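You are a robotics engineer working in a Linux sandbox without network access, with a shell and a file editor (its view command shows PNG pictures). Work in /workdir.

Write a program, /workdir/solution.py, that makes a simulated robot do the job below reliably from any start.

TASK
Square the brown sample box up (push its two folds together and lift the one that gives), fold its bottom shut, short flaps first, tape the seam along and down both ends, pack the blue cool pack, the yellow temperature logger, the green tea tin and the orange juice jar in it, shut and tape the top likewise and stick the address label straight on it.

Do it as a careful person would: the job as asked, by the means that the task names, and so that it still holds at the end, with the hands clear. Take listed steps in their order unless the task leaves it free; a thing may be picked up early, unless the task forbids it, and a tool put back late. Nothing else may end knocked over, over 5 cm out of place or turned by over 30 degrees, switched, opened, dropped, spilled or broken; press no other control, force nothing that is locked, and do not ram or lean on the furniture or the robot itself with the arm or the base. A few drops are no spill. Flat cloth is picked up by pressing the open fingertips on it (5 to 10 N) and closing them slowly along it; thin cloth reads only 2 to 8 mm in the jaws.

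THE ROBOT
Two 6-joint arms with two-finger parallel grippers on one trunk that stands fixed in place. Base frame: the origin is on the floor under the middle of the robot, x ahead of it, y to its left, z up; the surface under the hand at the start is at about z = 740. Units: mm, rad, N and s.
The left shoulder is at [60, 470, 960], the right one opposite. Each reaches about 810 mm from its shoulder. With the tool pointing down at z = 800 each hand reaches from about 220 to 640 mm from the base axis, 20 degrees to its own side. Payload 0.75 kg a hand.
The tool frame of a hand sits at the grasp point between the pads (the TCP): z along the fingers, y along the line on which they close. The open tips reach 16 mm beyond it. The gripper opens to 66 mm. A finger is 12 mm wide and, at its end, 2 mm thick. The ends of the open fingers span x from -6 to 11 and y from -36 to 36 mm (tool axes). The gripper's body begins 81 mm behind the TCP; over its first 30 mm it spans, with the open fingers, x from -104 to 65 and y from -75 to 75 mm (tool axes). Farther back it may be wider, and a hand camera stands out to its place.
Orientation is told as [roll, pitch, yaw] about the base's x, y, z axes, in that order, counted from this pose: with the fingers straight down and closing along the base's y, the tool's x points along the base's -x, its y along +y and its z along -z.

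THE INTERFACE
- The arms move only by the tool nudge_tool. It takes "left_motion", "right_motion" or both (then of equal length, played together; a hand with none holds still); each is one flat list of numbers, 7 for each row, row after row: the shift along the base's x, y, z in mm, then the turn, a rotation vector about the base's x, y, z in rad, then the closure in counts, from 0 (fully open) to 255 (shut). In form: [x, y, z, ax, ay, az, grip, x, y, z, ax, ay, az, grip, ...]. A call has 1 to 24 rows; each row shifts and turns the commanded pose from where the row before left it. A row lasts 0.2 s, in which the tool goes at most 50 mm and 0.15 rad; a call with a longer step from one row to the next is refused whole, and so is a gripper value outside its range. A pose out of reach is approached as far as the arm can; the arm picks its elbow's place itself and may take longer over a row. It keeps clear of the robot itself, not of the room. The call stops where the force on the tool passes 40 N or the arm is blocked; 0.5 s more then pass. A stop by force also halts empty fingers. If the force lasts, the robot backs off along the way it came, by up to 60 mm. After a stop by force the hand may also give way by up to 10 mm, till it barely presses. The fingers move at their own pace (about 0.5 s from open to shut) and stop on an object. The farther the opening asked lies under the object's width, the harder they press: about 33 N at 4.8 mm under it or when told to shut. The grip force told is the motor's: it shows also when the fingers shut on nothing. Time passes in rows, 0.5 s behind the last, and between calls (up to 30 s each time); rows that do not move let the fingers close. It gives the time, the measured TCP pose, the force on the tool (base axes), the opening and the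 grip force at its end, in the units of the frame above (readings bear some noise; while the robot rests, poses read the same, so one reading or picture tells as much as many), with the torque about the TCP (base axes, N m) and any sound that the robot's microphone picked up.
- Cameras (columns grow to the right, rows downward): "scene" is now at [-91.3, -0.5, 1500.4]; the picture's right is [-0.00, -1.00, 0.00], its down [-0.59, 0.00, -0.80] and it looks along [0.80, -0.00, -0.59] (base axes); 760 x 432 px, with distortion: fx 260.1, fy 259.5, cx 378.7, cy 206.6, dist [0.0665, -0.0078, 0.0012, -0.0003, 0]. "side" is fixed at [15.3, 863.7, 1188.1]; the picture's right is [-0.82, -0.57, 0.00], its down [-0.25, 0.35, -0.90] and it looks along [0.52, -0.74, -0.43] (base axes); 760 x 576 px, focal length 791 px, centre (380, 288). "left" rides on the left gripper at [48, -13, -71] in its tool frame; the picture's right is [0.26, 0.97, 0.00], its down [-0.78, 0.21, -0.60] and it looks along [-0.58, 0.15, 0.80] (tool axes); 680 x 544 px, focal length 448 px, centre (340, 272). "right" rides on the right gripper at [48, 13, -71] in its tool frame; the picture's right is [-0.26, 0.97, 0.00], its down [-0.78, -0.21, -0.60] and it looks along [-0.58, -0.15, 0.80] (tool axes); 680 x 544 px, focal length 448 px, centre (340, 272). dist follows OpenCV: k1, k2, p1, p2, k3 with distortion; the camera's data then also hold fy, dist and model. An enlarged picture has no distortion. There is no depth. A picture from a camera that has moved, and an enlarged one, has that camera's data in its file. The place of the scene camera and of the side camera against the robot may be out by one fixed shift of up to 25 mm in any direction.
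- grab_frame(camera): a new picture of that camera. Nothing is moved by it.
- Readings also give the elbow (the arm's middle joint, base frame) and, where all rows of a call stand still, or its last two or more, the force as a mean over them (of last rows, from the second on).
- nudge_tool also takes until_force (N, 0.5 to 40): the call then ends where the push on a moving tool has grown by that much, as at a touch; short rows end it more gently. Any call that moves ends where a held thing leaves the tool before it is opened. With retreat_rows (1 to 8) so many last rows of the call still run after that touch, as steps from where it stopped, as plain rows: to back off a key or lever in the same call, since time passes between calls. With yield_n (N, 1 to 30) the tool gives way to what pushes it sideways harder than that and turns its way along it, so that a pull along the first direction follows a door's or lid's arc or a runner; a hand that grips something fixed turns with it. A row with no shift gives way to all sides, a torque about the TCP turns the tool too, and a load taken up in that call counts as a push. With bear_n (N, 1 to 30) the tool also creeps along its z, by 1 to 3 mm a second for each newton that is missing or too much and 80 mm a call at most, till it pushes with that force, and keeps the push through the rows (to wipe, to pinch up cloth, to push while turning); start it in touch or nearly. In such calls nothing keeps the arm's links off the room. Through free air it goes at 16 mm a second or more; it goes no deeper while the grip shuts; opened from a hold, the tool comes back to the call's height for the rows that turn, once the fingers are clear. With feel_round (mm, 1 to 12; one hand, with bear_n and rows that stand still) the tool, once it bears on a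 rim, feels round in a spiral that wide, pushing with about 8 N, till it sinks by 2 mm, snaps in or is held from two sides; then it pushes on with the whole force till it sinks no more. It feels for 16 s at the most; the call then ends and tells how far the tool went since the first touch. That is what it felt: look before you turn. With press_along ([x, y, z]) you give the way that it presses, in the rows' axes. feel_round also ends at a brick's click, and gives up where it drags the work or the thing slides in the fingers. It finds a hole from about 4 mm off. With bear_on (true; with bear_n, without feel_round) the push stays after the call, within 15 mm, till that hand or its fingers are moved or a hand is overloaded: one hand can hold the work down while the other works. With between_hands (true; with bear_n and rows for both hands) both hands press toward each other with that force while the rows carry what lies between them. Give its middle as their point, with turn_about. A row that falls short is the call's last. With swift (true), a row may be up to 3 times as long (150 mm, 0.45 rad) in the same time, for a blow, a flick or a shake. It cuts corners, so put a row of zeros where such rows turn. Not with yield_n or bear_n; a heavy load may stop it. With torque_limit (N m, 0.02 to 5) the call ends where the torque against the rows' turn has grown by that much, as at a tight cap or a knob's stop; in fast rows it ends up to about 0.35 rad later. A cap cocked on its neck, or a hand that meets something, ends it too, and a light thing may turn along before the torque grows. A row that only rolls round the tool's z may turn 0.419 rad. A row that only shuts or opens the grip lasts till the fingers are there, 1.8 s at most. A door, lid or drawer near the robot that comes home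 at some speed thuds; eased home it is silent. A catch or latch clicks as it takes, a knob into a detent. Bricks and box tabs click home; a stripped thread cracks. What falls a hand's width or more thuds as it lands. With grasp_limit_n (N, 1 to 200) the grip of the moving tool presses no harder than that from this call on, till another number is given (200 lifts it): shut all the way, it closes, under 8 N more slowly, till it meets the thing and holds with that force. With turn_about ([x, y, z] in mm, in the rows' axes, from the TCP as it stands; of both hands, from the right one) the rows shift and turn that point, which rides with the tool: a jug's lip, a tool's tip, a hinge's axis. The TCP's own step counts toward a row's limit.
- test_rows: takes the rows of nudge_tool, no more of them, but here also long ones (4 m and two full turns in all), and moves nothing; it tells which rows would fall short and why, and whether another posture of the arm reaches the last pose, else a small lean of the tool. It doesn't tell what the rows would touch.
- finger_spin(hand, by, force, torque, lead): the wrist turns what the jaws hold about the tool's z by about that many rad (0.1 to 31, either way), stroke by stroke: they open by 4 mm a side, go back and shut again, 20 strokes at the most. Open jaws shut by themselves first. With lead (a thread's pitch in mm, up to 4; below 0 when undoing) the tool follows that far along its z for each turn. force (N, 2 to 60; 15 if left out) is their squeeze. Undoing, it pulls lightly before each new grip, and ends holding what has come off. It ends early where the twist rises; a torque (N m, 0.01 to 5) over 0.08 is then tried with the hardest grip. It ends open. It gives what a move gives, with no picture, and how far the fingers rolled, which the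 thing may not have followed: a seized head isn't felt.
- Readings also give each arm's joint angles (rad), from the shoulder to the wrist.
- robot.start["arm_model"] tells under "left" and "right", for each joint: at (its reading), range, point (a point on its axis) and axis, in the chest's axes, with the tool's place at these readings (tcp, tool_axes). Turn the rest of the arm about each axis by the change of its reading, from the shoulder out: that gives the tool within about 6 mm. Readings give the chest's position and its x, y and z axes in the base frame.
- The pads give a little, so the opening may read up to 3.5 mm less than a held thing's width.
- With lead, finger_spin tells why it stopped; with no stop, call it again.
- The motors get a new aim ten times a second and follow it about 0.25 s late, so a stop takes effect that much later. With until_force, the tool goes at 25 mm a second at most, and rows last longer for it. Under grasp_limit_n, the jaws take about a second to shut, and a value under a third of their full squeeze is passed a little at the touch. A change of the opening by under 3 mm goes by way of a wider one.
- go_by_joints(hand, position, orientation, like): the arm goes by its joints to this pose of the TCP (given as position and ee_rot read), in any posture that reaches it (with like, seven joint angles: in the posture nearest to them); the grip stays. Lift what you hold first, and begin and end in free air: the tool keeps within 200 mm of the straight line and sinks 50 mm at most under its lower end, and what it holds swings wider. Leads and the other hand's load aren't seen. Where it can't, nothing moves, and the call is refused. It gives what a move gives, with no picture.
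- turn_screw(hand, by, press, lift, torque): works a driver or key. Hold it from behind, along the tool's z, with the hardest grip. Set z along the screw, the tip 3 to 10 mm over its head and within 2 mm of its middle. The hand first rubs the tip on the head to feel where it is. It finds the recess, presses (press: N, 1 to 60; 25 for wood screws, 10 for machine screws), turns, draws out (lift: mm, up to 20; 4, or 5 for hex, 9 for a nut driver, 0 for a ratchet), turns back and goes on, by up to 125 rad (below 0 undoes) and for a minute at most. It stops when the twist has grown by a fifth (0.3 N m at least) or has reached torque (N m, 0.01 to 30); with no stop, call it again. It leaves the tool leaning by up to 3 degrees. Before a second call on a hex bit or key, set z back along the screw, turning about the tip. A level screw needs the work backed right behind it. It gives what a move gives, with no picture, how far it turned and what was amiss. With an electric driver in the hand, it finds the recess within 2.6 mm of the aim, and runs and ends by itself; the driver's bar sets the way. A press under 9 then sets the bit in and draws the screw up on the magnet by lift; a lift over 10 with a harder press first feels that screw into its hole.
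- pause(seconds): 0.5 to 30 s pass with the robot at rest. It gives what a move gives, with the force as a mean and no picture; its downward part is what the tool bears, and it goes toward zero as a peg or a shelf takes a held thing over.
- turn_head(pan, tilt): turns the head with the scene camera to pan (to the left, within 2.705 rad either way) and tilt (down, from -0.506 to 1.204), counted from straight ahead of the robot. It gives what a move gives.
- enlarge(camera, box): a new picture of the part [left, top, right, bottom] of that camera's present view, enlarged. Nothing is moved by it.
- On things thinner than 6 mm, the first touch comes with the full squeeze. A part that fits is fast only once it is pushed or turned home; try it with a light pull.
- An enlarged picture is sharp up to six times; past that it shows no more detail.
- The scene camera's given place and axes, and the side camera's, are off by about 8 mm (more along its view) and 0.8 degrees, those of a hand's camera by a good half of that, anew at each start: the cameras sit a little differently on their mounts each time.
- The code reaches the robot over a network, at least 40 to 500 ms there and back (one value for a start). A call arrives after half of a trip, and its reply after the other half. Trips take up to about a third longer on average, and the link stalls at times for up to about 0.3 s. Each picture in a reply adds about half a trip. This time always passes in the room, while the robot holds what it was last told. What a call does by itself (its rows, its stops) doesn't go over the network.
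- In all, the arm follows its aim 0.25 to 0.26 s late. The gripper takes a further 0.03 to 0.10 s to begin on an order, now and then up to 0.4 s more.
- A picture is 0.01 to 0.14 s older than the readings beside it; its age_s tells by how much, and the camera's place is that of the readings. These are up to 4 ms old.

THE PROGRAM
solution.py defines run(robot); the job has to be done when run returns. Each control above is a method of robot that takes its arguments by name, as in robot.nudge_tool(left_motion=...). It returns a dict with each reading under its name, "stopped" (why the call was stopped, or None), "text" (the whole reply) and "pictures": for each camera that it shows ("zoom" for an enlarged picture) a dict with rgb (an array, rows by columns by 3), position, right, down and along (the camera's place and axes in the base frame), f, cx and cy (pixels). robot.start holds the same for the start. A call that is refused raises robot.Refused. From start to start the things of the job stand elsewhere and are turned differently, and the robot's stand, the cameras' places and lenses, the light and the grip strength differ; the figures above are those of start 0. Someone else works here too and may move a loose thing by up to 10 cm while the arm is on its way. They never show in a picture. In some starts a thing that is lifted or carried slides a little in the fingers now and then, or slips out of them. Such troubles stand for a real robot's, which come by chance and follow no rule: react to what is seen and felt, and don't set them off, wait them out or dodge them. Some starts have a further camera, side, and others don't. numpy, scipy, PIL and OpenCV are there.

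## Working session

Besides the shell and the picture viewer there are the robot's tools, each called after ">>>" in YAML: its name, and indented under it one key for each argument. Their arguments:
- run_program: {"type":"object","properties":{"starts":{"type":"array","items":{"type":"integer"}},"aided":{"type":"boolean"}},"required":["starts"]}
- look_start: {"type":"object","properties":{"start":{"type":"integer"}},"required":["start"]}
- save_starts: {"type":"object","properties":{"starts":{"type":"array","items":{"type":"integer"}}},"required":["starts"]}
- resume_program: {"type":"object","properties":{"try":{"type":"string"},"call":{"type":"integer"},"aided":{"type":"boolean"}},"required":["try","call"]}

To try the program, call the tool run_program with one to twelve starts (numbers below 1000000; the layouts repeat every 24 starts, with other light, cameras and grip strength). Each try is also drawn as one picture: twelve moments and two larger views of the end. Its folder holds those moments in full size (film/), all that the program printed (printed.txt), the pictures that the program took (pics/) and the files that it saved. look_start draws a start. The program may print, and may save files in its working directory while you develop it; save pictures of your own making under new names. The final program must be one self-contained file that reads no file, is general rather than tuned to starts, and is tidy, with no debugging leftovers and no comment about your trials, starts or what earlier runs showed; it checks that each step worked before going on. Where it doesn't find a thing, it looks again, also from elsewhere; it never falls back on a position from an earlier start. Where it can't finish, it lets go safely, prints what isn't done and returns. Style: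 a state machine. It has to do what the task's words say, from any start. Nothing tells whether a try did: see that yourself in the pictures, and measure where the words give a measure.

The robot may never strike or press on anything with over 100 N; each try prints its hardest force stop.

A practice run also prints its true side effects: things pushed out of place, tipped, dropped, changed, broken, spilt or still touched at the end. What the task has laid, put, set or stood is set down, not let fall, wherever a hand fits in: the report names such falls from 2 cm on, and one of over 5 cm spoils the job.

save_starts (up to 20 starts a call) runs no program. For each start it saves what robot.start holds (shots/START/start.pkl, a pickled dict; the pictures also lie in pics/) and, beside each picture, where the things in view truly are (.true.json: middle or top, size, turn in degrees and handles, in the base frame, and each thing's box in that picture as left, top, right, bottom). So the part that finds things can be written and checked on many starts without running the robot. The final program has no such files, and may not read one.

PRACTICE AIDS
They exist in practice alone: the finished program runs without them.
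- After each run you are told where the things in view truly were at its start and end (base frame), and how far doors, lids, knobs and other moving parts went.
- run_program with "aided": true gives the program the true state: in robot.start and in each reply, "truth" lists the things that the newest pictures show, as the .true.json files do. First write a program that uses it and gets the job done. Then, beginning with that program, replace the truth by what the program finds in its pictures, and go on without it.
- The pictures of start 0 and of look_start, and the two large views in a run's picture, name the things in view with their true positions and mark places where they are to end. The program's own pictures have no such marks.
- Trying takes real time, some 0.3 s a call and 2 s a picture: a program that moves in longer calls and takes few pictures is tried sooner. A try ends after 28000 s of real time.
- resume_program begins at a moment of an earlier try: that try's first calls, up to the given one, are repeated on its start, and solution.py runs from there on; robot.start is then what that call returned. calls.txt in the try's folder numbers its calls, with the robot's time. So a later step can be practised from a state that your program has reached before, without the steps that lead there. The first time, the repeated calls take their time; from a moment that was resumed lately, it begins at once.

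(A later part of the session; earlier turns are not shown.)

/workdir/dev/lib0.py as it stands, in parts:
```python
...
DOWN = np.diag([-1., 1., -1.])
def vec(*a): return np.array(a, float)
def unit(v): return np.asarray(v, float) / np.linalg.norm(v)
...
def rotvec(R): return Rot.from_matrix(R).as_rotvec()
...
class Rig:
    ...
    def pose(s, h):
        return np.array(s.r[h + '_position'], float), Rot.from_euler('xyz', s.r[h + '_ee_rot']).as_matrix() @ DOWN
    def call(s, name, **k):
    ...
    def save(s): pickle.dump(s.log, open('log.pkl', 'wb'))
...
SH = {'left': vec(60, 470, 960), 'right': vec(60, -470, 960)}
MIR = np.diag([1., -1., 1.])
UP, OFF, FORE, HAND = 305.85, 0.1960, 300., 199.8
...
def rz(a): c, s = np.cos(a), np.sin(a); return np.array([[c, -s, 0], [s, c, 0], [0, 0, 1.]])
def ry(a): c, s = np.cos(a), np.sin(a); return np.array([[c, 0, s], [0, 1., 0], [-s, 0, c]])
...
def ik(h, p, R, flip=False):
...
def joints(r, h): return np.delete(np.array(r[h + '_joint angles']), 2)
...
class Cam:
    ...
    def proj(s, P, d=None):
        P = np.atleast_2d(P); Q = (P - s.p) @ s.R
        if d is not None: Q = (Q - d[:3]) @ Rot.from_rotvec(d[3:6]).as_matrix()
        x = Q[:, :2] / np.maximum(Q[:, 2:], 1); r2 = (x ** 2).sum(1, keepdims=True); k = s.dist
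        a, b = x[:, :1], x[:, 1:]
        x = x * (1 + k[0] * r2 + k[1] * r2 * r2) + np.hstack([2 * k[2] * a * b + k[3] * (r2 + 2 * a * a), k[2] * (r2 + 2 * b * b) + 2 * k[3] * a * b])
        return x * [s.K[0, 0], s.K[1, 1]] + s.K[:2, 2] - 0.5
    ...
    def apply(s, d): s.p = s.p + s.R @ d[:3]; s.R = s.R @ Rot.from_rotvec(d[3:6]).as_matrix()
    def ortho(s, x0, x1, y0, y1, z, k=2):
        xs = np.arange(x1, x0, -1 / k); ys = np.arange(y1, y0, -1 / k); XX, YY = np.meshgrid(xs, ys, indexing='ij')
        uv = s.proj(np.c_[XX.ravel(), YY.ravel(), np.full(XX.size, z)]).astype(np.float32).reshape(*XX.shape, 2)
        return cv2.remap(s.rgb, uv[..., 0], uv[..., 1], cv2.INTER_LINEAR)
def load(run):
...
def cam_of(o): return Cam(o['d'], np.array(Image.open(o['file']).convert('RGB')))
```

View /workdir/v/m.png

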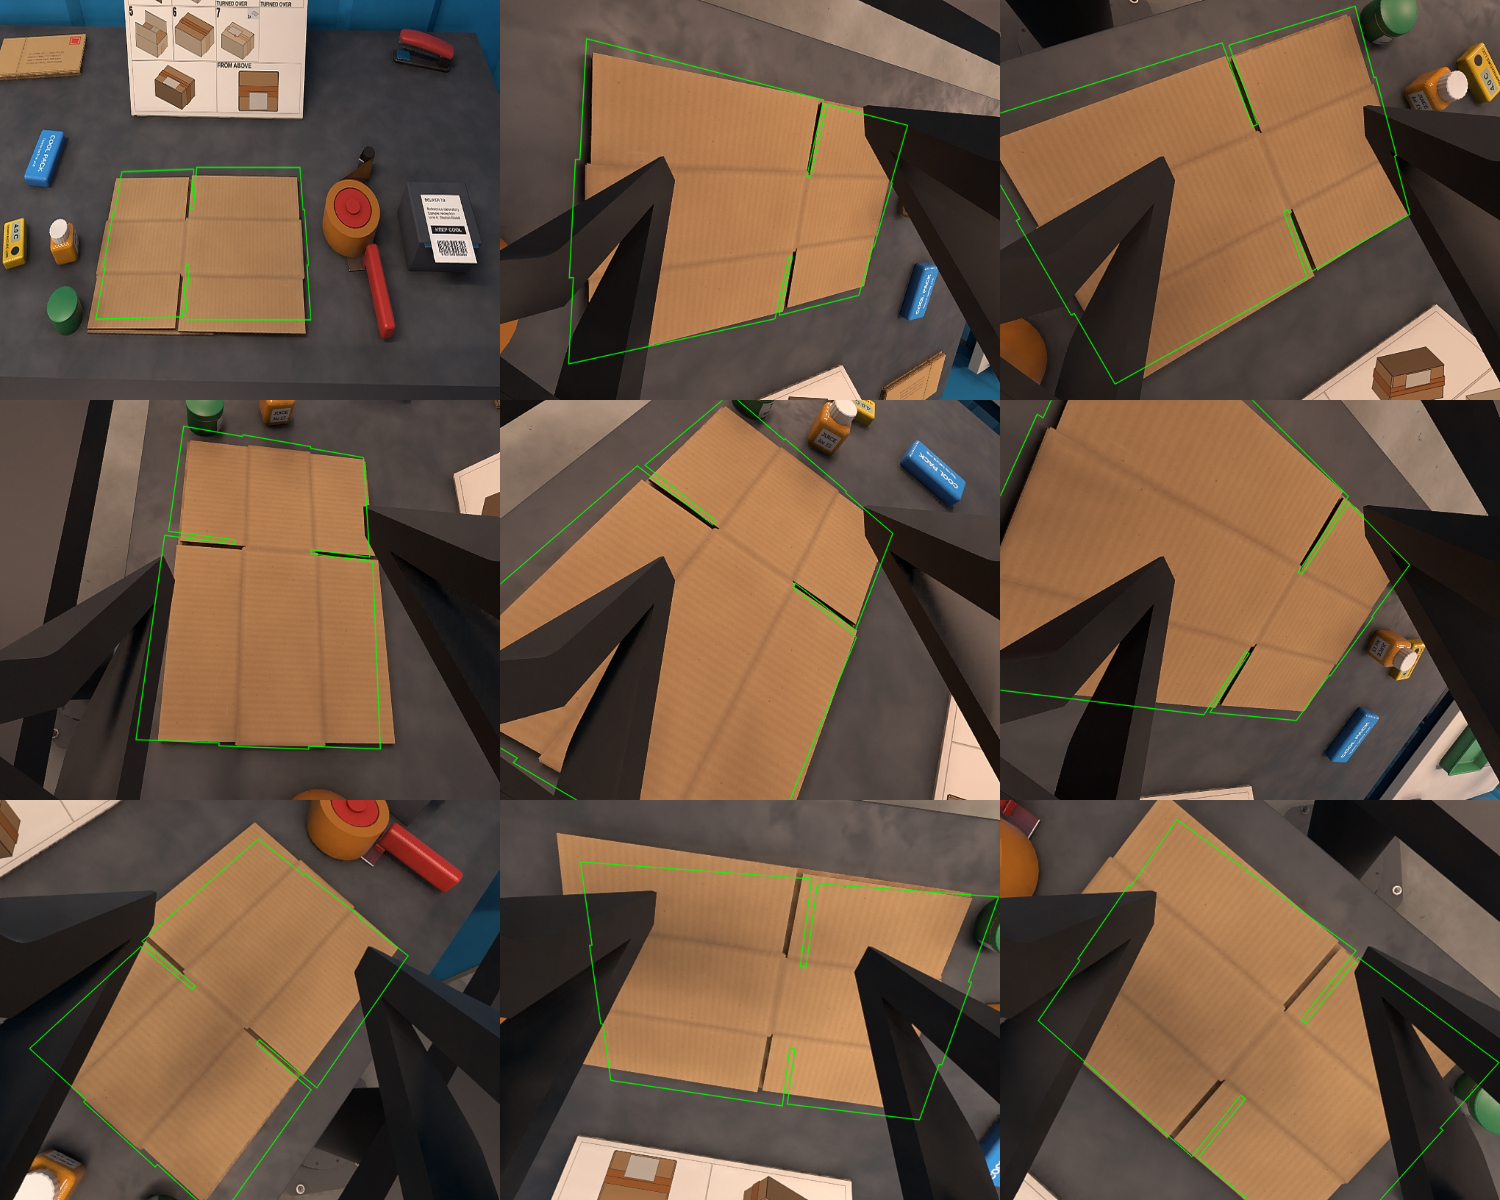

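```bash
cd /workdir; cat > dev/a2.py <<'E'
import sys; sys.path.insert(0,'dev')
from lib0 import *
def segs(y0):
    zl=lambda y:747.5+(y0-y)/170*6
    S=[]
    for s in (1,-1):
        S+=[((s*137.3,y0-175,753.5),(s*137.3,y0-405,753.5),(s,0,0)),
            ((s*54,y0-407,753.5),(s*135,y0-407,753.5),(0,-1,0)),
            ((s*54,y0-3,747.5),(s*131,y0-3,747.5),(0,1,0)),
            ((s*54,y0-167,753.5),(s*131,y0-167,753.5),(0,-1,0)),
            ((s*54,y0-173,753.5),(s*131,y0-173,753.5),(0,1,0)),
            ((s*137.3,y0-6,743.2),(s*137.3,y0-165,743.2),(s,0,0))]
    S+=[((-48,y0,747.5),(48,y0,747.5),(0,1,0)),((-48,y0-410,753.5),(48,y0-410,753.5),(0,-1,0))]
    P=[];T=[];N=[];I=[]
    for i,(a,b,n) in enumerate(S):
        a=vec(*a);b=vec(*b);k=int(np.linalg.norm(b-a)/3)
        P+=list(a+(b-a)*np.linspace(0,1,k)[:,None]);T+=[unit(b-a)]*k;N+=[n]*k;I+=[i]*k
    return np.array(P)+[415,0,0],np.array(T),np.array(N,float),np.array(I)
def fit(c,y0,block):
    P,T,N,I=segs(y0); f=cv2.GaussianBlur(c.rgb.astype(np.float32),(0,0),0.8); sc=f[...,0]*1.0-f[...,2]*0.6
    d=np.zeros(6)
    for rng in (60,40,20,10,5,3,2):
        u=c.proj(P,d); t=c.proj(P+T,d)-u; n=np.c_[t[:,1],-t[:,0]]; n/=np.linalg.norm(n,axis=1)[:,None]
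        n*=np.sign(((c.proj(P+N,d)-u)*n).sum(1))[:,None]
        o=np.arange(-rng-1,rng+1.01,.5); q=u[:,None]+n[:,None]*o[None,:,None]
        v=ndi.map_coordinates(sc,[q[...,1],q[...,0]],order=1,mode='nearest'); b=ndi.map_coordinates(block.astype(float),[q[...,1],q[...,0]],order=0,cval=1)
        g=(v[:,:-4]-v[:,4:])*(1-b[:,2:-2]); k=g.argmax(1); ok=g.max(1)>14
        if rng>15: ok&=~np.isin(I,[3,4,9,10])
        w=np.maximum(g-0.6*g.max(1)[:,None],0)*(abs(np.arange(g.shape[1])-k[:,None])<4)+1e-9; off=(w*o[2:-2]).sum(1)/w.sum(1)
        e=u+n*off[:,None]
        res=lambda x:np.r_[((c.proj(P[ok],x)-e[ok])*n[ok]).sum(1),x[:3]/20*rng/10,x[3:]/.07*rng/10]
        s=least_squares(res,d,loss='cauchy',f_scale=max(rng/5,.4),x_scale=[1,1,1,.003,.003,.003]); d=s.x
    r=res(d)[:-6]; J=s.jac
    return d,np.median(abs(r)),ok.sum(),np.sqrt(np.diag(np.linalg.inv(J.T@J))),(P[ok],e[ok],n[ok],I[ok],r)
if __name__=='__main__':
  out={}
  for run,y0 in (('005_start3',290),('005_start27',290),('005_start20',140),('005_start44',140)):
    L,P=load('runs/'+run); acc=[]
    for h in ('right','left'):
        O=[o for o in P if o['cam']==h]; C=[cam_of(o) for o in O]
        m=np.max([c.rgb[...,0].astype(int)-c.rgb[...,2] for c in C],axis=0)<45
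        block=ndi.binary_dilation(m,iterations=5)
        for o,c in zip(O,C):
            d,r,n,sd,E=fit(c,y0,block); c.apply(d)
            out.setdefault((run,h),[]).append(dict(n=o['n'],r=o['r'],told=o['d'],p=c.p,R=c.R,d=d,res=r,sd=sd,E=E))
            if run=='005_start3':
                print(h,d[:3],np.degrees(d[3:]),round(r,2),n,sd[:3])
                c.rgb=c.rgb.astype(np.float32); c.rgb[block]=0; im=c.ortho(260,570,y0-430,y0+20,753.5,3); im[im.sum(2)<1]=np.nan; acc.append(im.astype(np.float16))
    if acc: Image.fromarray(np.nan_to_num(np.nanmean(np.array(acc),axis=0,dtype=np.float32)).astype(np.uint8)).save('v/m.png')
  pickle.dump(out,open('v/fits.pkl','wb'))
E
python3 dev/a2.py
```

```text
right [ -1.    4.7 -14.6] [ 0.3 -0.3  2.9] 0.19 405 [0.4 0.7 0.2]
right [  1.7   2.6 -15.9] [ 0.8 -2.5  2.2] 0.3 419 [1.5 1.  0.4]
right [ -2.3   4.7 -16. ] [0.7 0.1 2.2] 0.25 459 [0.6 1.1 0.2]
right [ -2.4   6.  -17.8] [ 1.3 -0.2  2.2] 0.16 411 [0.5 0.7 0.2]
right [ -2.8   8.2 -12.7] [ 1.3 -2.1  1.5] 0.25 424 [1.1 0.8 0.2]
right [ -4.4   4.9 -16.5] [ 1.3 -0.5  2.1] 0.11 407 [0.7 0.9 0.2]
right [  0.1   5.8 -12.1] [ 0.5 -2.8  1.5] 0.09 295 [0.9 0.8 0.2]
right [ -2.2   5.8 -12.4] [ 0.9 -2.2  2. ] 0.36 447 [1.2 0.7 0.3]
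right [ -2.2   3.7 -14.7] [ 0.9 -0.3  2.3] 0.25 403 [0.5 0.6 0.2]
right [  0.7   5.6 -12.4] [ 0.6 -2.3  2.7] 0.11 415 [0.7 0.8 0.2]
right [ -1.9   3.8 -14.9] [ 1.1 -1.6  2.5] 0.27 465 [1.2 0.6 0.3]
right [ -4.4   3.7 -13.1] [ 1.4 -1.3  1.9] 0.12 379 [0.6 0.5 0.2]
right [ -2.8   4.1 -13.5] [-0.4 -0.5  2.8] 0.18 437 [0.5 0.4 0.2]
right [ -2.1   4.5 -13.6] [-0.3 -0.2  2.8] 0.18 445 [0.6 0.9 0.4]
right [  0.7   6.9 -16.1] [ 1.8 -1.8  2. ] 0.13 420 [0.8 0.8 0.3]
right [  0.5   6.2 -16.6] [ 1.1 -0.7  2.9] 0.13 383 [0.6 0.4 0.2]
right [ -0.1   7.1 -12.1] [ 0.7 -2.6  1.6] 0.25 341 [1.3 0.8 0.2]
right [ -2.1   5.8 -17.6] [ 1.3 -0.4  2.4] 0.13 418 [0.9 0.7 0.2]
right [ -0.2   5.5 -14.9] [ 0.  -0.1  2.8] 0.16 485 [0.4 0.7 0.2]
right [  0.9   5.2 -15.8] [ 1.  -0.8  2.9] 0.17 473 [0.7 0.6 0.2]
right [ -2.8   2.3 -12.3] [-0.3 -0.1  2.9] 0.23 331 [0.5 0.9 0.2]
right [ -0.6   3.7 -12.5] [-0.7 -0.7  2.4] 0.16 336 [0.8 0.6 0.3]
left [ 1.2  3.1 -0.1] [-1.8  1.4 -2.1] 0.13 302 [0.8 0.7 0.2]
left [-4.5  2.4 -0.2] [-2.   2.4 -2.1] 0.08 311 [0.9 0.4 0.3]
left [-5.4  2.  -1. ] [-1.3  0.8 -3.2] 0.13 388 [0.8 0.7 0.2]
left [0.2 2.  1.6] [-2.1  1.7 -2.1] 0.16 384 [0.8 0.9 0.2]
left [-5.6  0.2 -0.3] [-1.3  4.8 -1.9] 0.09 309 [0.7 0.6 0.2]
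left [-10.1   5.   -3. ] [-1.3  5.5 -3.4] 0.07 382 [0.8 1.1 0.2]
left [-8.3  2.3  0.2] [-2.2  4.2 -2.2] 0.15 278 [1.1 1.2 0.2]
left [-6.4  2.1 -1.8] [-2.1  1.9 -2.5] 0.13 259 [0.7 0.4 0.2]
left [-7.8  2.8 -0.3] [-1.9  4.7 -2.3] 0.1 382 [0.5 0.6 0.2]
left [-6.1 -3.5  1.4] [-3.4  3.7 -2.8] 0.14 288 [1.  1.2 0.6]
left [-8.6 -0.   1.2] [-2.   5.1 -2.2] 0.11 364 [0.7 0.4 0.2]
left [-6.2  1.5 -0. ] [-2.3  1.8 -2.7] 0.17 401 [0.8 0.6 0.2]
left [-3.5  0.6  2.2] [-2.4  2.6 -2.1] 0.08 420 [0.7 0.6 0.2]
left [-4.3 -0.6  1.2] [-2.7  3.9 -2.5] 0.1 323 [0.9 0.8 0.2]
left [-7.6  7.8 -4.3] [ 1.9  4.2 -2.8] 0.18 493 [0.6 0.8 0.3]
left [-7.3  7.8 -4.5] [ 2.4  3.5 -3. ] 0.19 441 [0.5 0.6 0.3]
left [-8.7  0.6  1.4] [-2.3  4.9 -2.4] 0.2 426 [1.2 0.7 0.3]
left [-6.2 -2.2  0.8] [-3.   4.  -2.3] 0.17 288 [1.3 0.8 0.4]
left [-4.8  1.1  1.7] [-1.8  4.2 -1.8] 0.09 287 [0.8 0.5 0.3]
left [-7.   2.2 -1.4] [-2.6  2.  -3.4] 0.1 299 [1.  0.5 0.2]
left [-7.7 -1.9  0.5] [-2.7  1.5 -4.4] 0.13 445 [0.9 0.7 0.2]
left [-7.5  0.2  1.7] [-3.1  2.5 -3.5] 0.16 477 [0.7 0.6 0.2]
```

View /workdir/v/m.png

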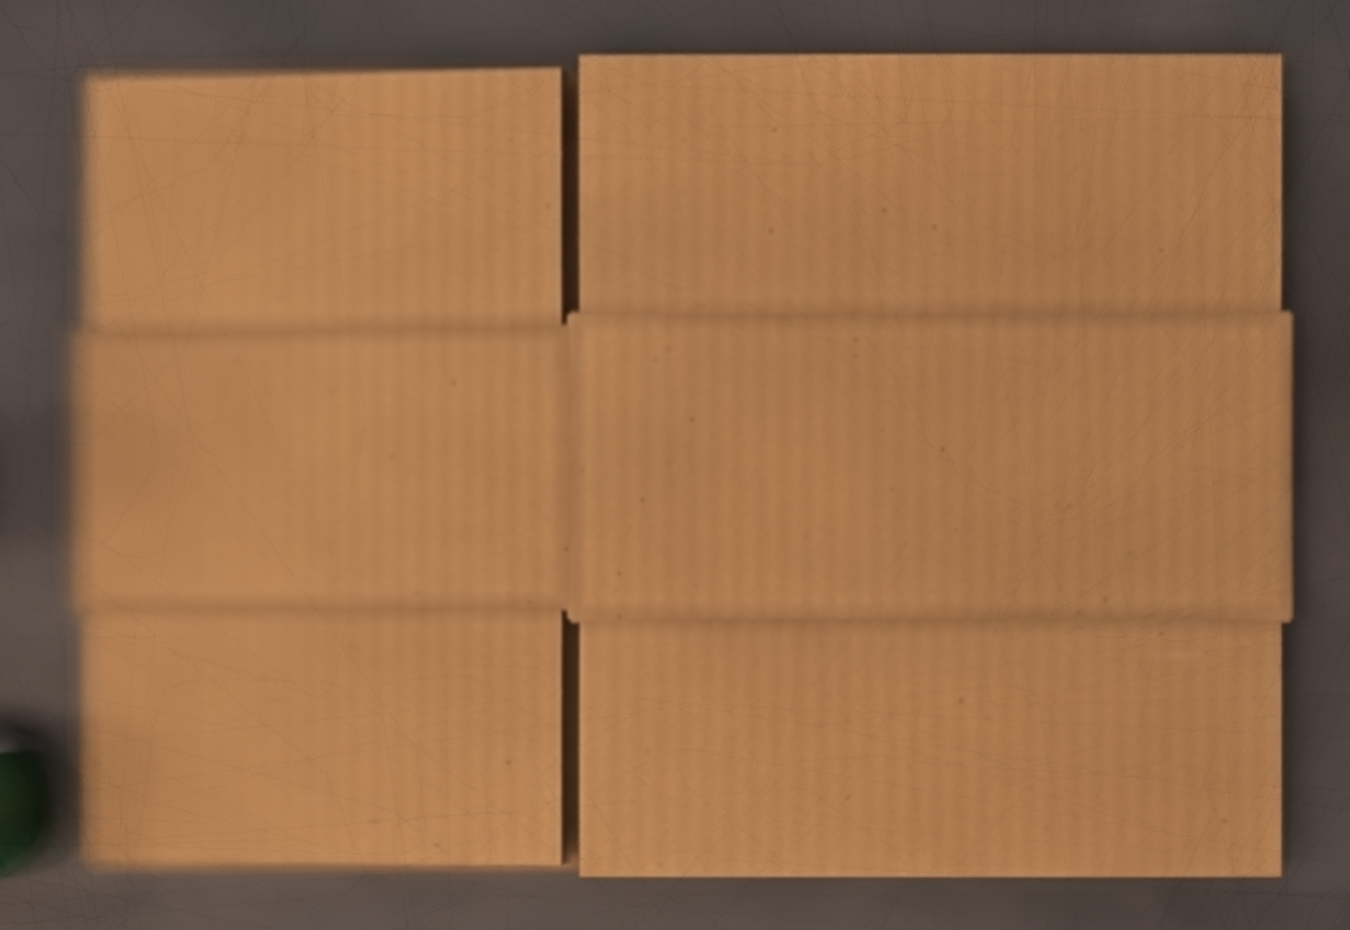

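```bash
cd /workdir; cat > dev/a3.py <<'E'
import sys; sys.path.insert(0,'dev')
from lib0 import *
F=pickle.load(open('v/fits.pkl','rb'))
def tool(r,h): return np.array(r[h + '_position'], float), Rot.from_euler('xyz', r[h + '_ee_rot']).as_matrix() @ DOWN
def chain(q):
    A=rz(q[0]); U=A@ry(q[1]+OFF); B=A@ry(q[1]+q[2]); C=B@rz(q[3]); D=C@ry(q[4]); R=D@rz(q[5])
    s=SH['right']; e=s+UP*U[:,2]; w=e+FORE*B[:,2]
    return [s,s,e,w,w,w],[Z,A[:,1],A[:,1],B[:,2],C[:,1],D[:,2]],R
def grav(q):
    P,A,R=chain(q); w=P[3]
    M=[(1,0.8,(P[1]*.35+P[2]*.65)),(2,.7,(P[2]+w)/2),(5,0.65,w+R@vec(-12,0,70))]
    return np.array([sum(np.cross(c-P[j],-Z*9.81*m)@A[j]/1000 for k,m,c in M if k>=j) for j in range(6)])
def plot(panels,cols,fn,w=270,hh=200):
    rows=(len(panels)+cols-1)//cols; im=np.full((rows*hh,cols*w,3),255,np.uint8)
    for i,(t,x,y,c) in enumerate(panels):
        ox,oy=(i%cols)*w,(i//cols)*hh; x=np.array(x);y=np.array(y)
        x0,x1,y0,y1=x.min(),x.max()+1e-9,y.min(),y.max()+1e-9
        f=lambda a,b:(int(ox+10+(a-x0)/(x1-x0)*(w-20)),int(oy+hh-10-(b-y0)/(y1-y0)*(hh-35)))
        cv2.rectangle(im,(ox,oy),(ox+w,oy+hh),(0,0,0))
        if x0<0<x1: cv2.line(im,f(0,y0),f(0,y1),(200,200,200))
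        for a,b,k in zip(x,y,c): cv2.circle(im,f(a,b),2,[(255,0,0),(0,0,255),(0,160,0),(0,0,0)][int(k)],-1)
        cv2.putText(im,f'{t} x[{x0:.2f},{x1:.2f}] y[{y0:.1f},{y1:.1f}]',(ox+3,oy+14),0,.4,(0,0,0))
    Image.fromarray(im).save(fn)
if __name__=='__main__':
  pan=[]
  np.set_printoptions(precision=2)
  for (run,h),D in F.items():
    T=[tool(d['r'],h) for d in D]; Q=np.array([ik(h,*t) for t in T])
    c=[Cam(d['told']) for d in D]
    mp=np.mean([t[1].T@(k.p-t[0]) for t,k in zip(T,c)],0); mR=Rot.from_matrix([t[1].T@k.R for t,k in zip(T,c)]).mean().as_matrix()
    def dq(x):
        out=[]
        for d,q in zip(D,Q):
            R=d['R']@(Rot.from_rotvec(x[3:]).as_matrix()@mR).T; p=d['p']-R@(mp+x[:3]); out.append(ik(h,p,R)-q)
        return np.degrees(out)
    def res(x):
        e=dq(x); return np.r_[((e-e.mean(0))/[.2,.2,.2,1,1,1]).ravel(),x[:3]/4,x[3:]/.008]
    s=least_squares(res,np.zeros(6),x_scale=[1,1,1,.003,.003,.003],loss='soft_l1'); e=dq(s.x)
    print(run,h,mp,s.x[:3],np.degrees(s.x[3:]),'mean',np.median(e,0),'sd',e.std(0), 'res',max(d['res'] for d in D))
    E=np.array([d['p']-d['R']@(Rot.from_rotvec(s.x[3:]).as_matrix()@mR).T@(mp+s.x[:3])-t[0] for d,t in zip(D,T)]); print('    tcp err',E.mean(0),E.std(0))
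    G=np.array([grav(q) for q in Q]); dr=np.diff(Q,axis=0,prepend=Q[:1])>0
    ok=np.array([d['res']<.4 for d in D])
    if len(pan)<36: pan+=[(f'j{j}',(G[:,j] if j else Q[:,0])[ok],e[ok,j],dr[ok,j]) for j in range(6)]
  plot(pan,6,'v/m.png')
E
python3 dev/a3.py
```

```text
005_start3 right [ 47.85  12.86 -71.26] [ 3.07 -4.61 -8.69] [0.05 0.18 0.04] mean [-0.53 -0.7   0.26  1.44  0.22  1.94] sd [0.19 0.38 0.76 0.24 0.52 0.34] res 0.360131676772397
    tcp err [ 0.29 -1.58  6.55] [2.38 0.9  2.24]
005_start3 left [ 47.98 -12.27 -71.01] [-1.46 -4.43 -7.97] [-0.02 -0.36  0.04] mean [ 0.94  0.74 -0.51 -2.53  0.71  5.59] sd [0.33 0.37 0.72 0.28 0.51 0.57] res 0.20211902342795138
    tcp err [-2.31 -0.71 -5.76] [3.12 3.08 1.92]
005_start27 right [ 48.01  12.94 -71.55] [-0.38 -0.44 -0.84] [-0.22  0.01  0.  ] mean [-0.55 -0.73  0.27  1.41  0.44  1.7 ] sd [0.22 0.37 0.81 0.32 0.56 0.37] res 0.26249488589597797
    tcp err [ 0.16 -1.86  7.32] [2.39 0.96 2.14]
005_start27 left [ 48.02 -12.3  -70.94] [ 1.93 -1.8  -4.86] [-0.19 -0.09  0.01] mean [ 0.96  0.77 -0.54 -2.57  0.79  5.59] sd [0.35 0.34 0.72 0.31 0.53 0.56] res 0.21437424127165874
    tcp err [-2.51 -0.55 -6.29] [3.28 3.24 1.94]
005_start20 right [ 48.44  12.73 -71.54] [-1.32 -4.97 -9.7 ] [-0.07  0.35  0.03] mean [-0.3   1.56 -1.22  0.47  2.22  1.15] sd [0.48 0.58 1.06 0.47 0.68 0.79] res 0.34877486792452783
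    tcp err [ 0.4  -2.11 -5.94] [2.12 4.09 4.01]
005_start20 left [ 47.9  -12.6  -71.09] [ 16.37  -4.27 -43.65] [-0.63  0.71  0.03] mean [ 1.28  3.63  0.74  2.79 -4.65  3.33] sd [ 9.42  4.53 11.86 47.19  1.27 32.33] res 0.2838285514949298
    tcp err [ -8.17 -17.99 -32.99] [53.41 11.86 12.45]
005_start44 right [ 48.19  13.17 -71.2 ] [-5.08  1.67 -4.78] [ 0.08  0.28 -0.03] mean [-0.29  1.71 -0.83  0.47  1.61  0.7 ] sd [0.5  0.7  1.25 0.59 0.8  0.87] res 0.3567863945818252
    tcp err [ 0.24 -1.62 -8.48] [2.4  4.2  4.08]
005_start44 left [ 48.1  -12.87 -70.49] [-3.75  1.44  4.33] [ 0.13  0.   -0.01] mean [-0.7  -0.11  0.22  1.73 -0.24  4.17] sd [0.22 0.71 1.15 0.4  0.74 0.54] res 0.4667843742551079
    tcp err [2.47 1.04 1.87] [3.31 1.25 3.15]
```

View /workdir/v/m.png

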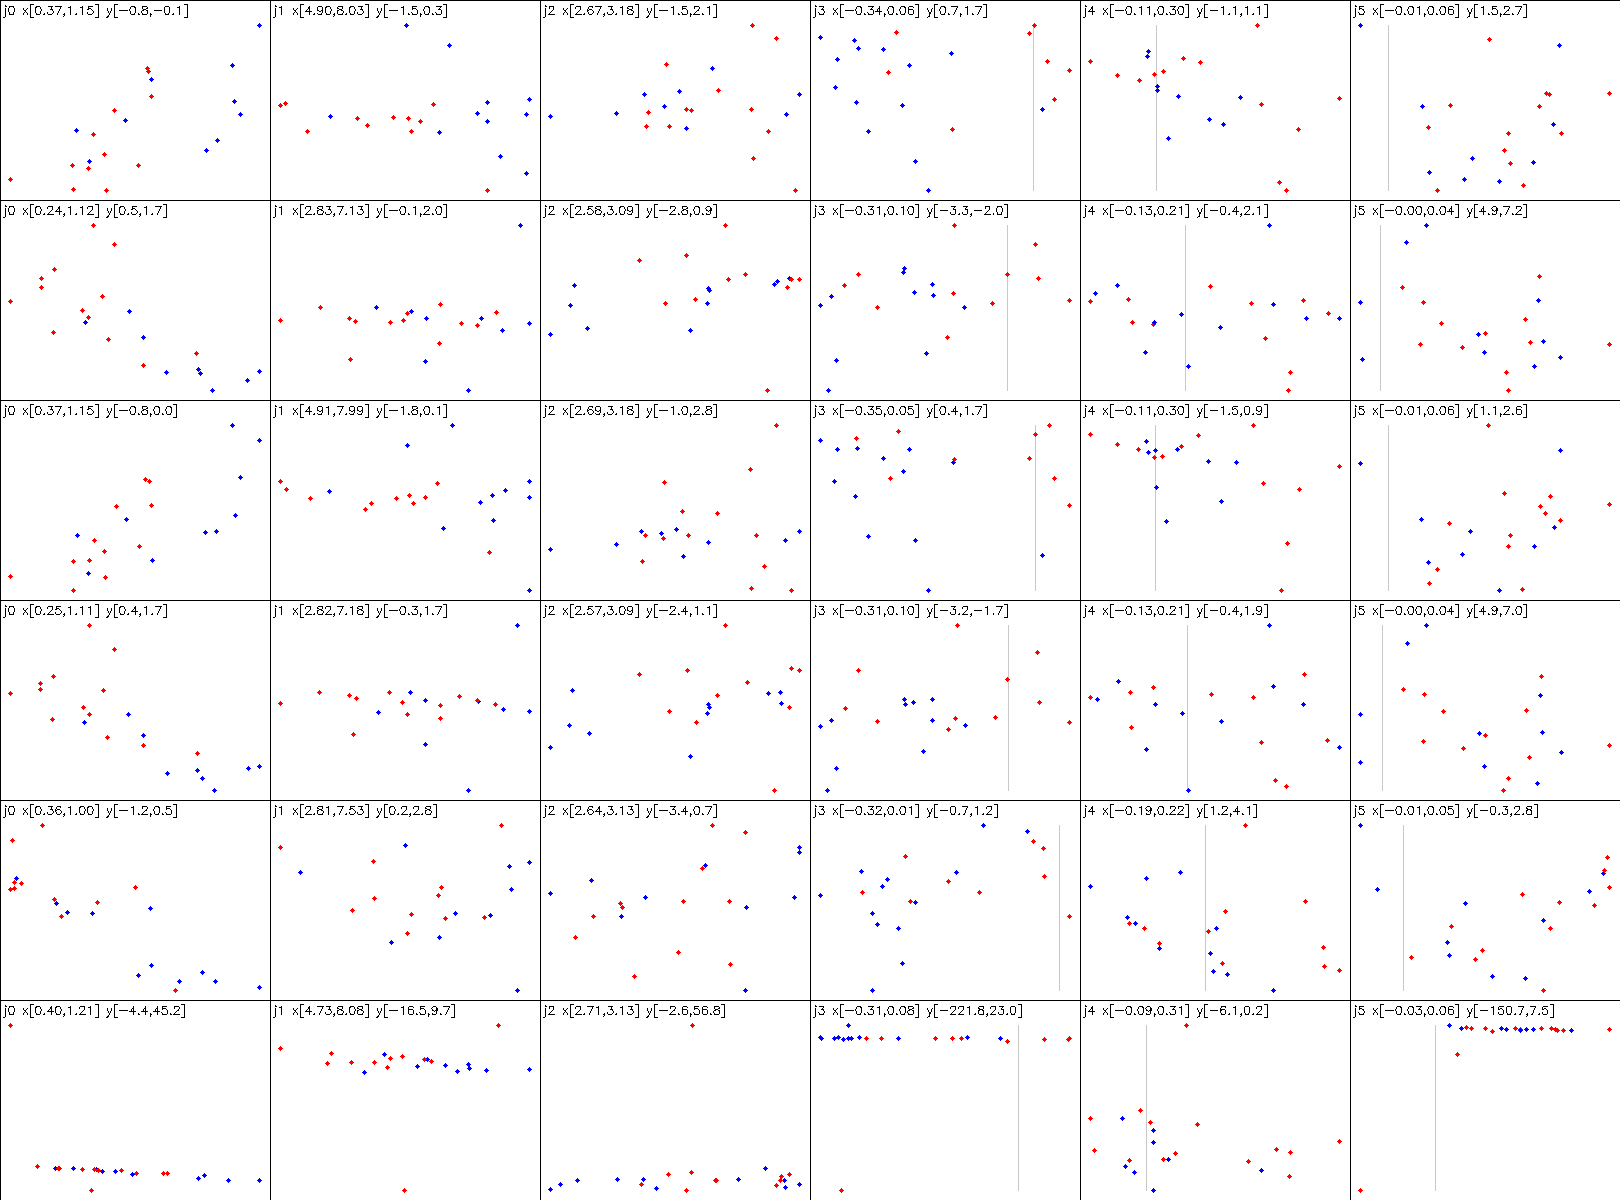

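```bash
cd /workdir; cat > dev/a4.py <<'E'
import sys; sys.path.insert(0,'dev')
from a3 import *
np.set_printoptions(precision=2)
RV=lambda v:Rot.from_rotvec(np.radians(v)).as_matrix()
def model(h,q,P):
    g=grav(q)
    q=q+np.radians(P['off']+P['flex']*g+P['gain']*(q-[.7,0,1.7,0,1.2,0])+P['sin']*np.sin(q)+P['cos']*np.cos(q)+P['lash']*np.tanh(g/.03))
    A=RV(np.r_[P['base'],0])@rz(q[0]); L=P['tw']
    U=A@RV([L[0],0,0])@ry(q[1]); B=U@RV([L[1],0,L[2]])@ry(q[2]); R=B@RV([L[3],0,0])@rz(q[3])@RV([L[4],0,0])@ry(q[4])@RV([L[5],0,0])@rz(q[5])
    p=SH['right']+P['bp']+(UP+P['len'][0])*(U@ry(OFF))[:,2]+(FORE+P['len'][1])*B[:,2]+HAND*R[:,2]
    R=RV(P['wrot'])@R
    return (p,R) if h=='right' else (MIR@p,MIR@R@MIR)
SZ=dict(off=(6,3),mp=(3,5),mr=(3,.5),flex=(6,2),gain=(6,1),sin=(6,1),cos=(6,1),lash=(6,1),base=(2,1),bp=(3,10),len=(2,5),tw=(6,1),wrot=(3,3))
for (run,h),D in F.items():
    if '27' in run or '20' in run: continue
    D=[d for d in D if d['res']<.3 and np.abs(d['d'][:3]).max()<25]
    T=[tool(d['r'],h) for d in D]; Q=np.array([ik(h,*t) for t in T]); c=[Cam(d['told']) for d in D]
    mp=np.mean([t[1].T@(k.p-t[0]) for t,k in zip(T,c)],0); mR=Rot.from_matrix([t[1].T@k.R for t,k in zip(T,c)]).mean().as_matrix()
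    Q=np.array([ik(h,k.p-k.R@mR.T@mp,k.R@mR.T) for k in c])
    print(run,h,len(D),np.std([t[1].T@(k.p-t[0]) for t,k in zip(T,c)],0))
    for extra in ([],['flex'],['gain'],['sin','cos'],['lash'],['base'],['bp'],['len'],['tw'],['wrot'],['bp','flex'],['bp','base','len','tw','flex']):
        keys=['off','mp','mr']+extra
        def un(x):
            P={k:np.zeros(n) for k,(n,s) in SZ.items()};i=0
            for k in keys: P[k]=x[i:i+SZ[k][0]]*SZ[k][1]; i+=SZ[k][0]
            return P
        def res(x):
            P=un(x);o=[]
            for d,q in zip(D,Q):
                p,R=model(h,q,P); cp=p+R@(mp+P['mp']); cR=R@RV(P['mr'])@mR
                o.append(np.r_[cp+cR[:,2]*250-d['p']-d['R'][:,2]*250,np.degrees(rotvec(cR@d['R'].T))*3])
            return np.r_[np.ravel(o),x*.5]
        s=least_squares(res,np.zeros(sum(SZ[k][0] for k in keys)),max_nfev=5); r=s.fun[:6*len(D)].reshape(-1,6); P=un(s.x)
        print('  ',extra,'pos %.2f ang %.2f'%(r[:,:3].std(),r[:,3:].std()/3), {k:P[k] for k in keys} if extra in(['bp'],['bp','flex']) else '')
E
python3 dev/a4.py | sed 's/array//g'
```

```text
005_start3 right 21 [0.35 0.38 0.29]
   [] pos 0.64 ang 0.15 
   ['flex'] pos 0.63 ang 0.15 
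   ['gain'] pos 0.59 ang 0.14 
   ['sin', 'cos'] pos 0.56 ang 0.14 
   ['lash'] pos 0.64 ang 0.15 
   ['base'] pos 0.61 ang 0.15 
   ['bp'] pos 0.60 ang 0.13 {'off': ([-0.47,  0.1 , -0.2 ,  1.59,  0.03,  1.69]), 'mp': ([  5.02,  -2.88, -11.13]), 'mr': ([0.05, 0.23, 0.08]), 'bp': ([-1.43, -1.68,  0.68])}
   ['len'] pos 0.61 ang 0.13 
   ['tw'] pos 0.61 ang 0.16 
   ['wrot'] pos 0.60 ang 0.13 
   ['bp', 'flex'] pos 0.59 ang 0.12 {'off': ([-0.48,  0.45, -1.02,  1.54,  0.01,  1.67]), 'mp': ([  5.04,  -2.87, -11.19]), 'mr': ([0.06, 0.26, 0.08]), 'bp': ([-2.08, -1.97,  1.36]), 'flex': ([-0.  , -0.03,  0.22, -0.16, -0.07,  0.34])}
   ['bp', 'base', 'len', 'tw', 'flex'] pos 0.52 ang 0.11 
005_start3 left 22 [0.52 0.41 0.35]
   [] pos 0.98 ang 0.23 
   ['flex'] pos 0.76 ang 0.24 
   ['gain'] pos 0.73 ang 0.24 
   ['sin', 'cos'] pos 0.67 ang 0.25 
   ['lash'] pos 0.96 ang 0.23 
   ['base'] pos 0.90 ang 0.22 
   ['bp'] pos 0.67 ang 0.21 {'off': ([ 0.63, -0.11,  0.3 , -2.26,  0.89,  5.19]), 'mp': ([-1.  , -3.02, -5.63]), 'mr': ([-0.07, -0.55, -0.12]), 'bp': ([4.11, 2.93, 0.01])}
   ['len'] pos 0.75 ang 0.22 
   ['tw'] pos 0.92 ang 0.23 
   ['wrot'] pos 0.97 ang 0.20 
   ['bp', 'flex'] pos 0.63 ang 0.19 {'off': ([ 0.72, -0.19, -0.88, -2.35,  0.72,  5.27]), 'mp': ([-1.72, -2.99, -4.42]), 'mr': ([ 0.01, -0.39, -0.12]), 'bp': ([4.31, 2.66, 2.5 ]), 'flex': ([-0.  ,  0.01,  0.46,  0.58,  0.72,  0.36])}
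   ['bp', 'base', 'len', 'tw', 'flex'] pos 0.53 ang 0.17 
005_start44 right 19 [0.43 0.35 0.18]
   [] pos 1.17 ang 0.31 
   ['flex'] pos 0.80 ang 0.30 
   ['gain'] pos 0.83 ang 0.30 
   ['sin', 'cos'] pos 0.76 ang 0.30 
   ['lash'] pos 1.15 ang 0.31 
   ['base'] pos 1.11 ang 0.31 
   ['bp'] pos 0.66 ang 0.20 {'off': ([-0.07, -0.26,  0.23,  0.43,  2.83,  1.35]), 'mp': ([-7.41,  0.65,  5.15]), 'mr': ([-0.09, -0.2 ,  0.02]), 'bp': ([10.11, -1.26, -1.83])}
   ['len'] pos 0.74 ang 0.26 
   ['tw'] pos 0.98 ang 0.34 
   ['wrot'] pos 1.19 ang 0.27 
   ['bp', 'flex'] pos 0.64 ang 0.19 {'off': ([-0.05, -0.29, -0.14,  0.48,  2.79,  1.31]), 'mp': ([-7.85,  0.44,  6.43]), 'mr': ([-0.16, -0.14,  0.01]), 'bp': ([10.36, -1.54, -0.25]), 'flex': ([0.  , 0.  , 0.14, 0.72, 0.53, 1.39])}
   ['bp', 'base', 'len', 'tw', 'flex'] pos 0.54 ang 0.18 
005_start44 left 21 [0.35 0.17 0.27]
   [] pos 0.67 ang 0.20 
   ['flex'] pos 0.62 ang 0.17 
   ['gain'] pos 0.61 ang 0.17 
   ['sin', 'cos'] pos 0.60 ang 0.17 
   ['lash'] pos 0.66 ang 0.19 
   ['base'] pos 0.39 ang 0.15 
   ['bp'] pos 0.65 ang 0.18 {'off': ([-1.12,  0.06,  0.16,  2.31, -0.06,  3.45]), 'mp': ([-4.15,  3.3 ,  7.32]), 'mr': ([-0.44,  0.01, -0.11]), 'bp': ([-2.12, -0.08,  2.8 ])}
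   ['len'] pos 0.66 ang 0.19 
   ['tw'] pos 0.62 ang 0.17 
   ['wrot'] pos 0.53 ang 0.15 
   ['bp', 'flex'] pos 0.57 ang 0.17 {'off': ([-1.04,  0.29, -1.51,  2.2 , -0.23,  3.51]), 'mp': ([-4.19,  3.23,  7.69]), 'mr': ([-0.36,  0.13, -0.12]), 'bp': ([-2.37, -0.74,  4.2 ]), 'flex': ([ 0.  , -0.02,  0.55,  0.14,  0.6 ,  0.97])}
   ['bp', 'base', 'len', 'tw', 'flex'] pos 0.34 ang 0.12 
```

```bash
cd /workdir; cat > dev/a5.py <<'E'
import sys; sys.path.insert(0,'dev')
from a3 import *
np.set_printoptions(precision=2)
pan=[]
for run,st in (('005_start3',3),('005_start20',20)):
    L=pickle.load(open(f'runs/{run}/log.pkl','rb')); s=pickle.load(open(f'shots/{st}/start.pkl','rb'))
    for h in('right','left'):
        p,R=tool(s,h); D=[]
        for n,name,k,r,_ in L:
            if h+'_motion' in k:
                rows=np.reshape(k[h+'_motion'],(-1,7)); Q=[ik(h,p,R)]
                for w in rows:
                    p=p+w[:3]; R=Rot.from_rotvec(w[3:6]).as_matrix()@R; Q.append(ik(h,p,R))
                q=(ik(h,*tool(r,h))+joints(r,h))/2
                D.append((np.degrees(Q[-1]-Q[max(-6,-len(Q))]),np.degrees(q-Q[-1]),grav(q),q))
        D=np.array(D)
        pan+=[(f'j{j}',D[:,0,j],D[:,1,j],D[:,2,j]>np.median(D[:,2,j])) for j in range(6)]
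plot(pan,6,'v/m.png')
ims=[]
for h in('right','left'):
    L,P=load('runs/005_start3'); ims.append(np.clip(np.median([cam_of(o).rgb for o in P if o['cam']==h],0)*2.2,0,255).astype(np.uint8))
a=np.array(Image.open('v/m.png')); b=np.hstack(ims); b=np.pad(b,((0,0),(0,a.shape[1]-b.shape[1]),(0,0)))
Image.fromarray(np.vstack([a,b])).save('v/m.png')
E
python3 dev/a5.py
```

```text
(no output)
```

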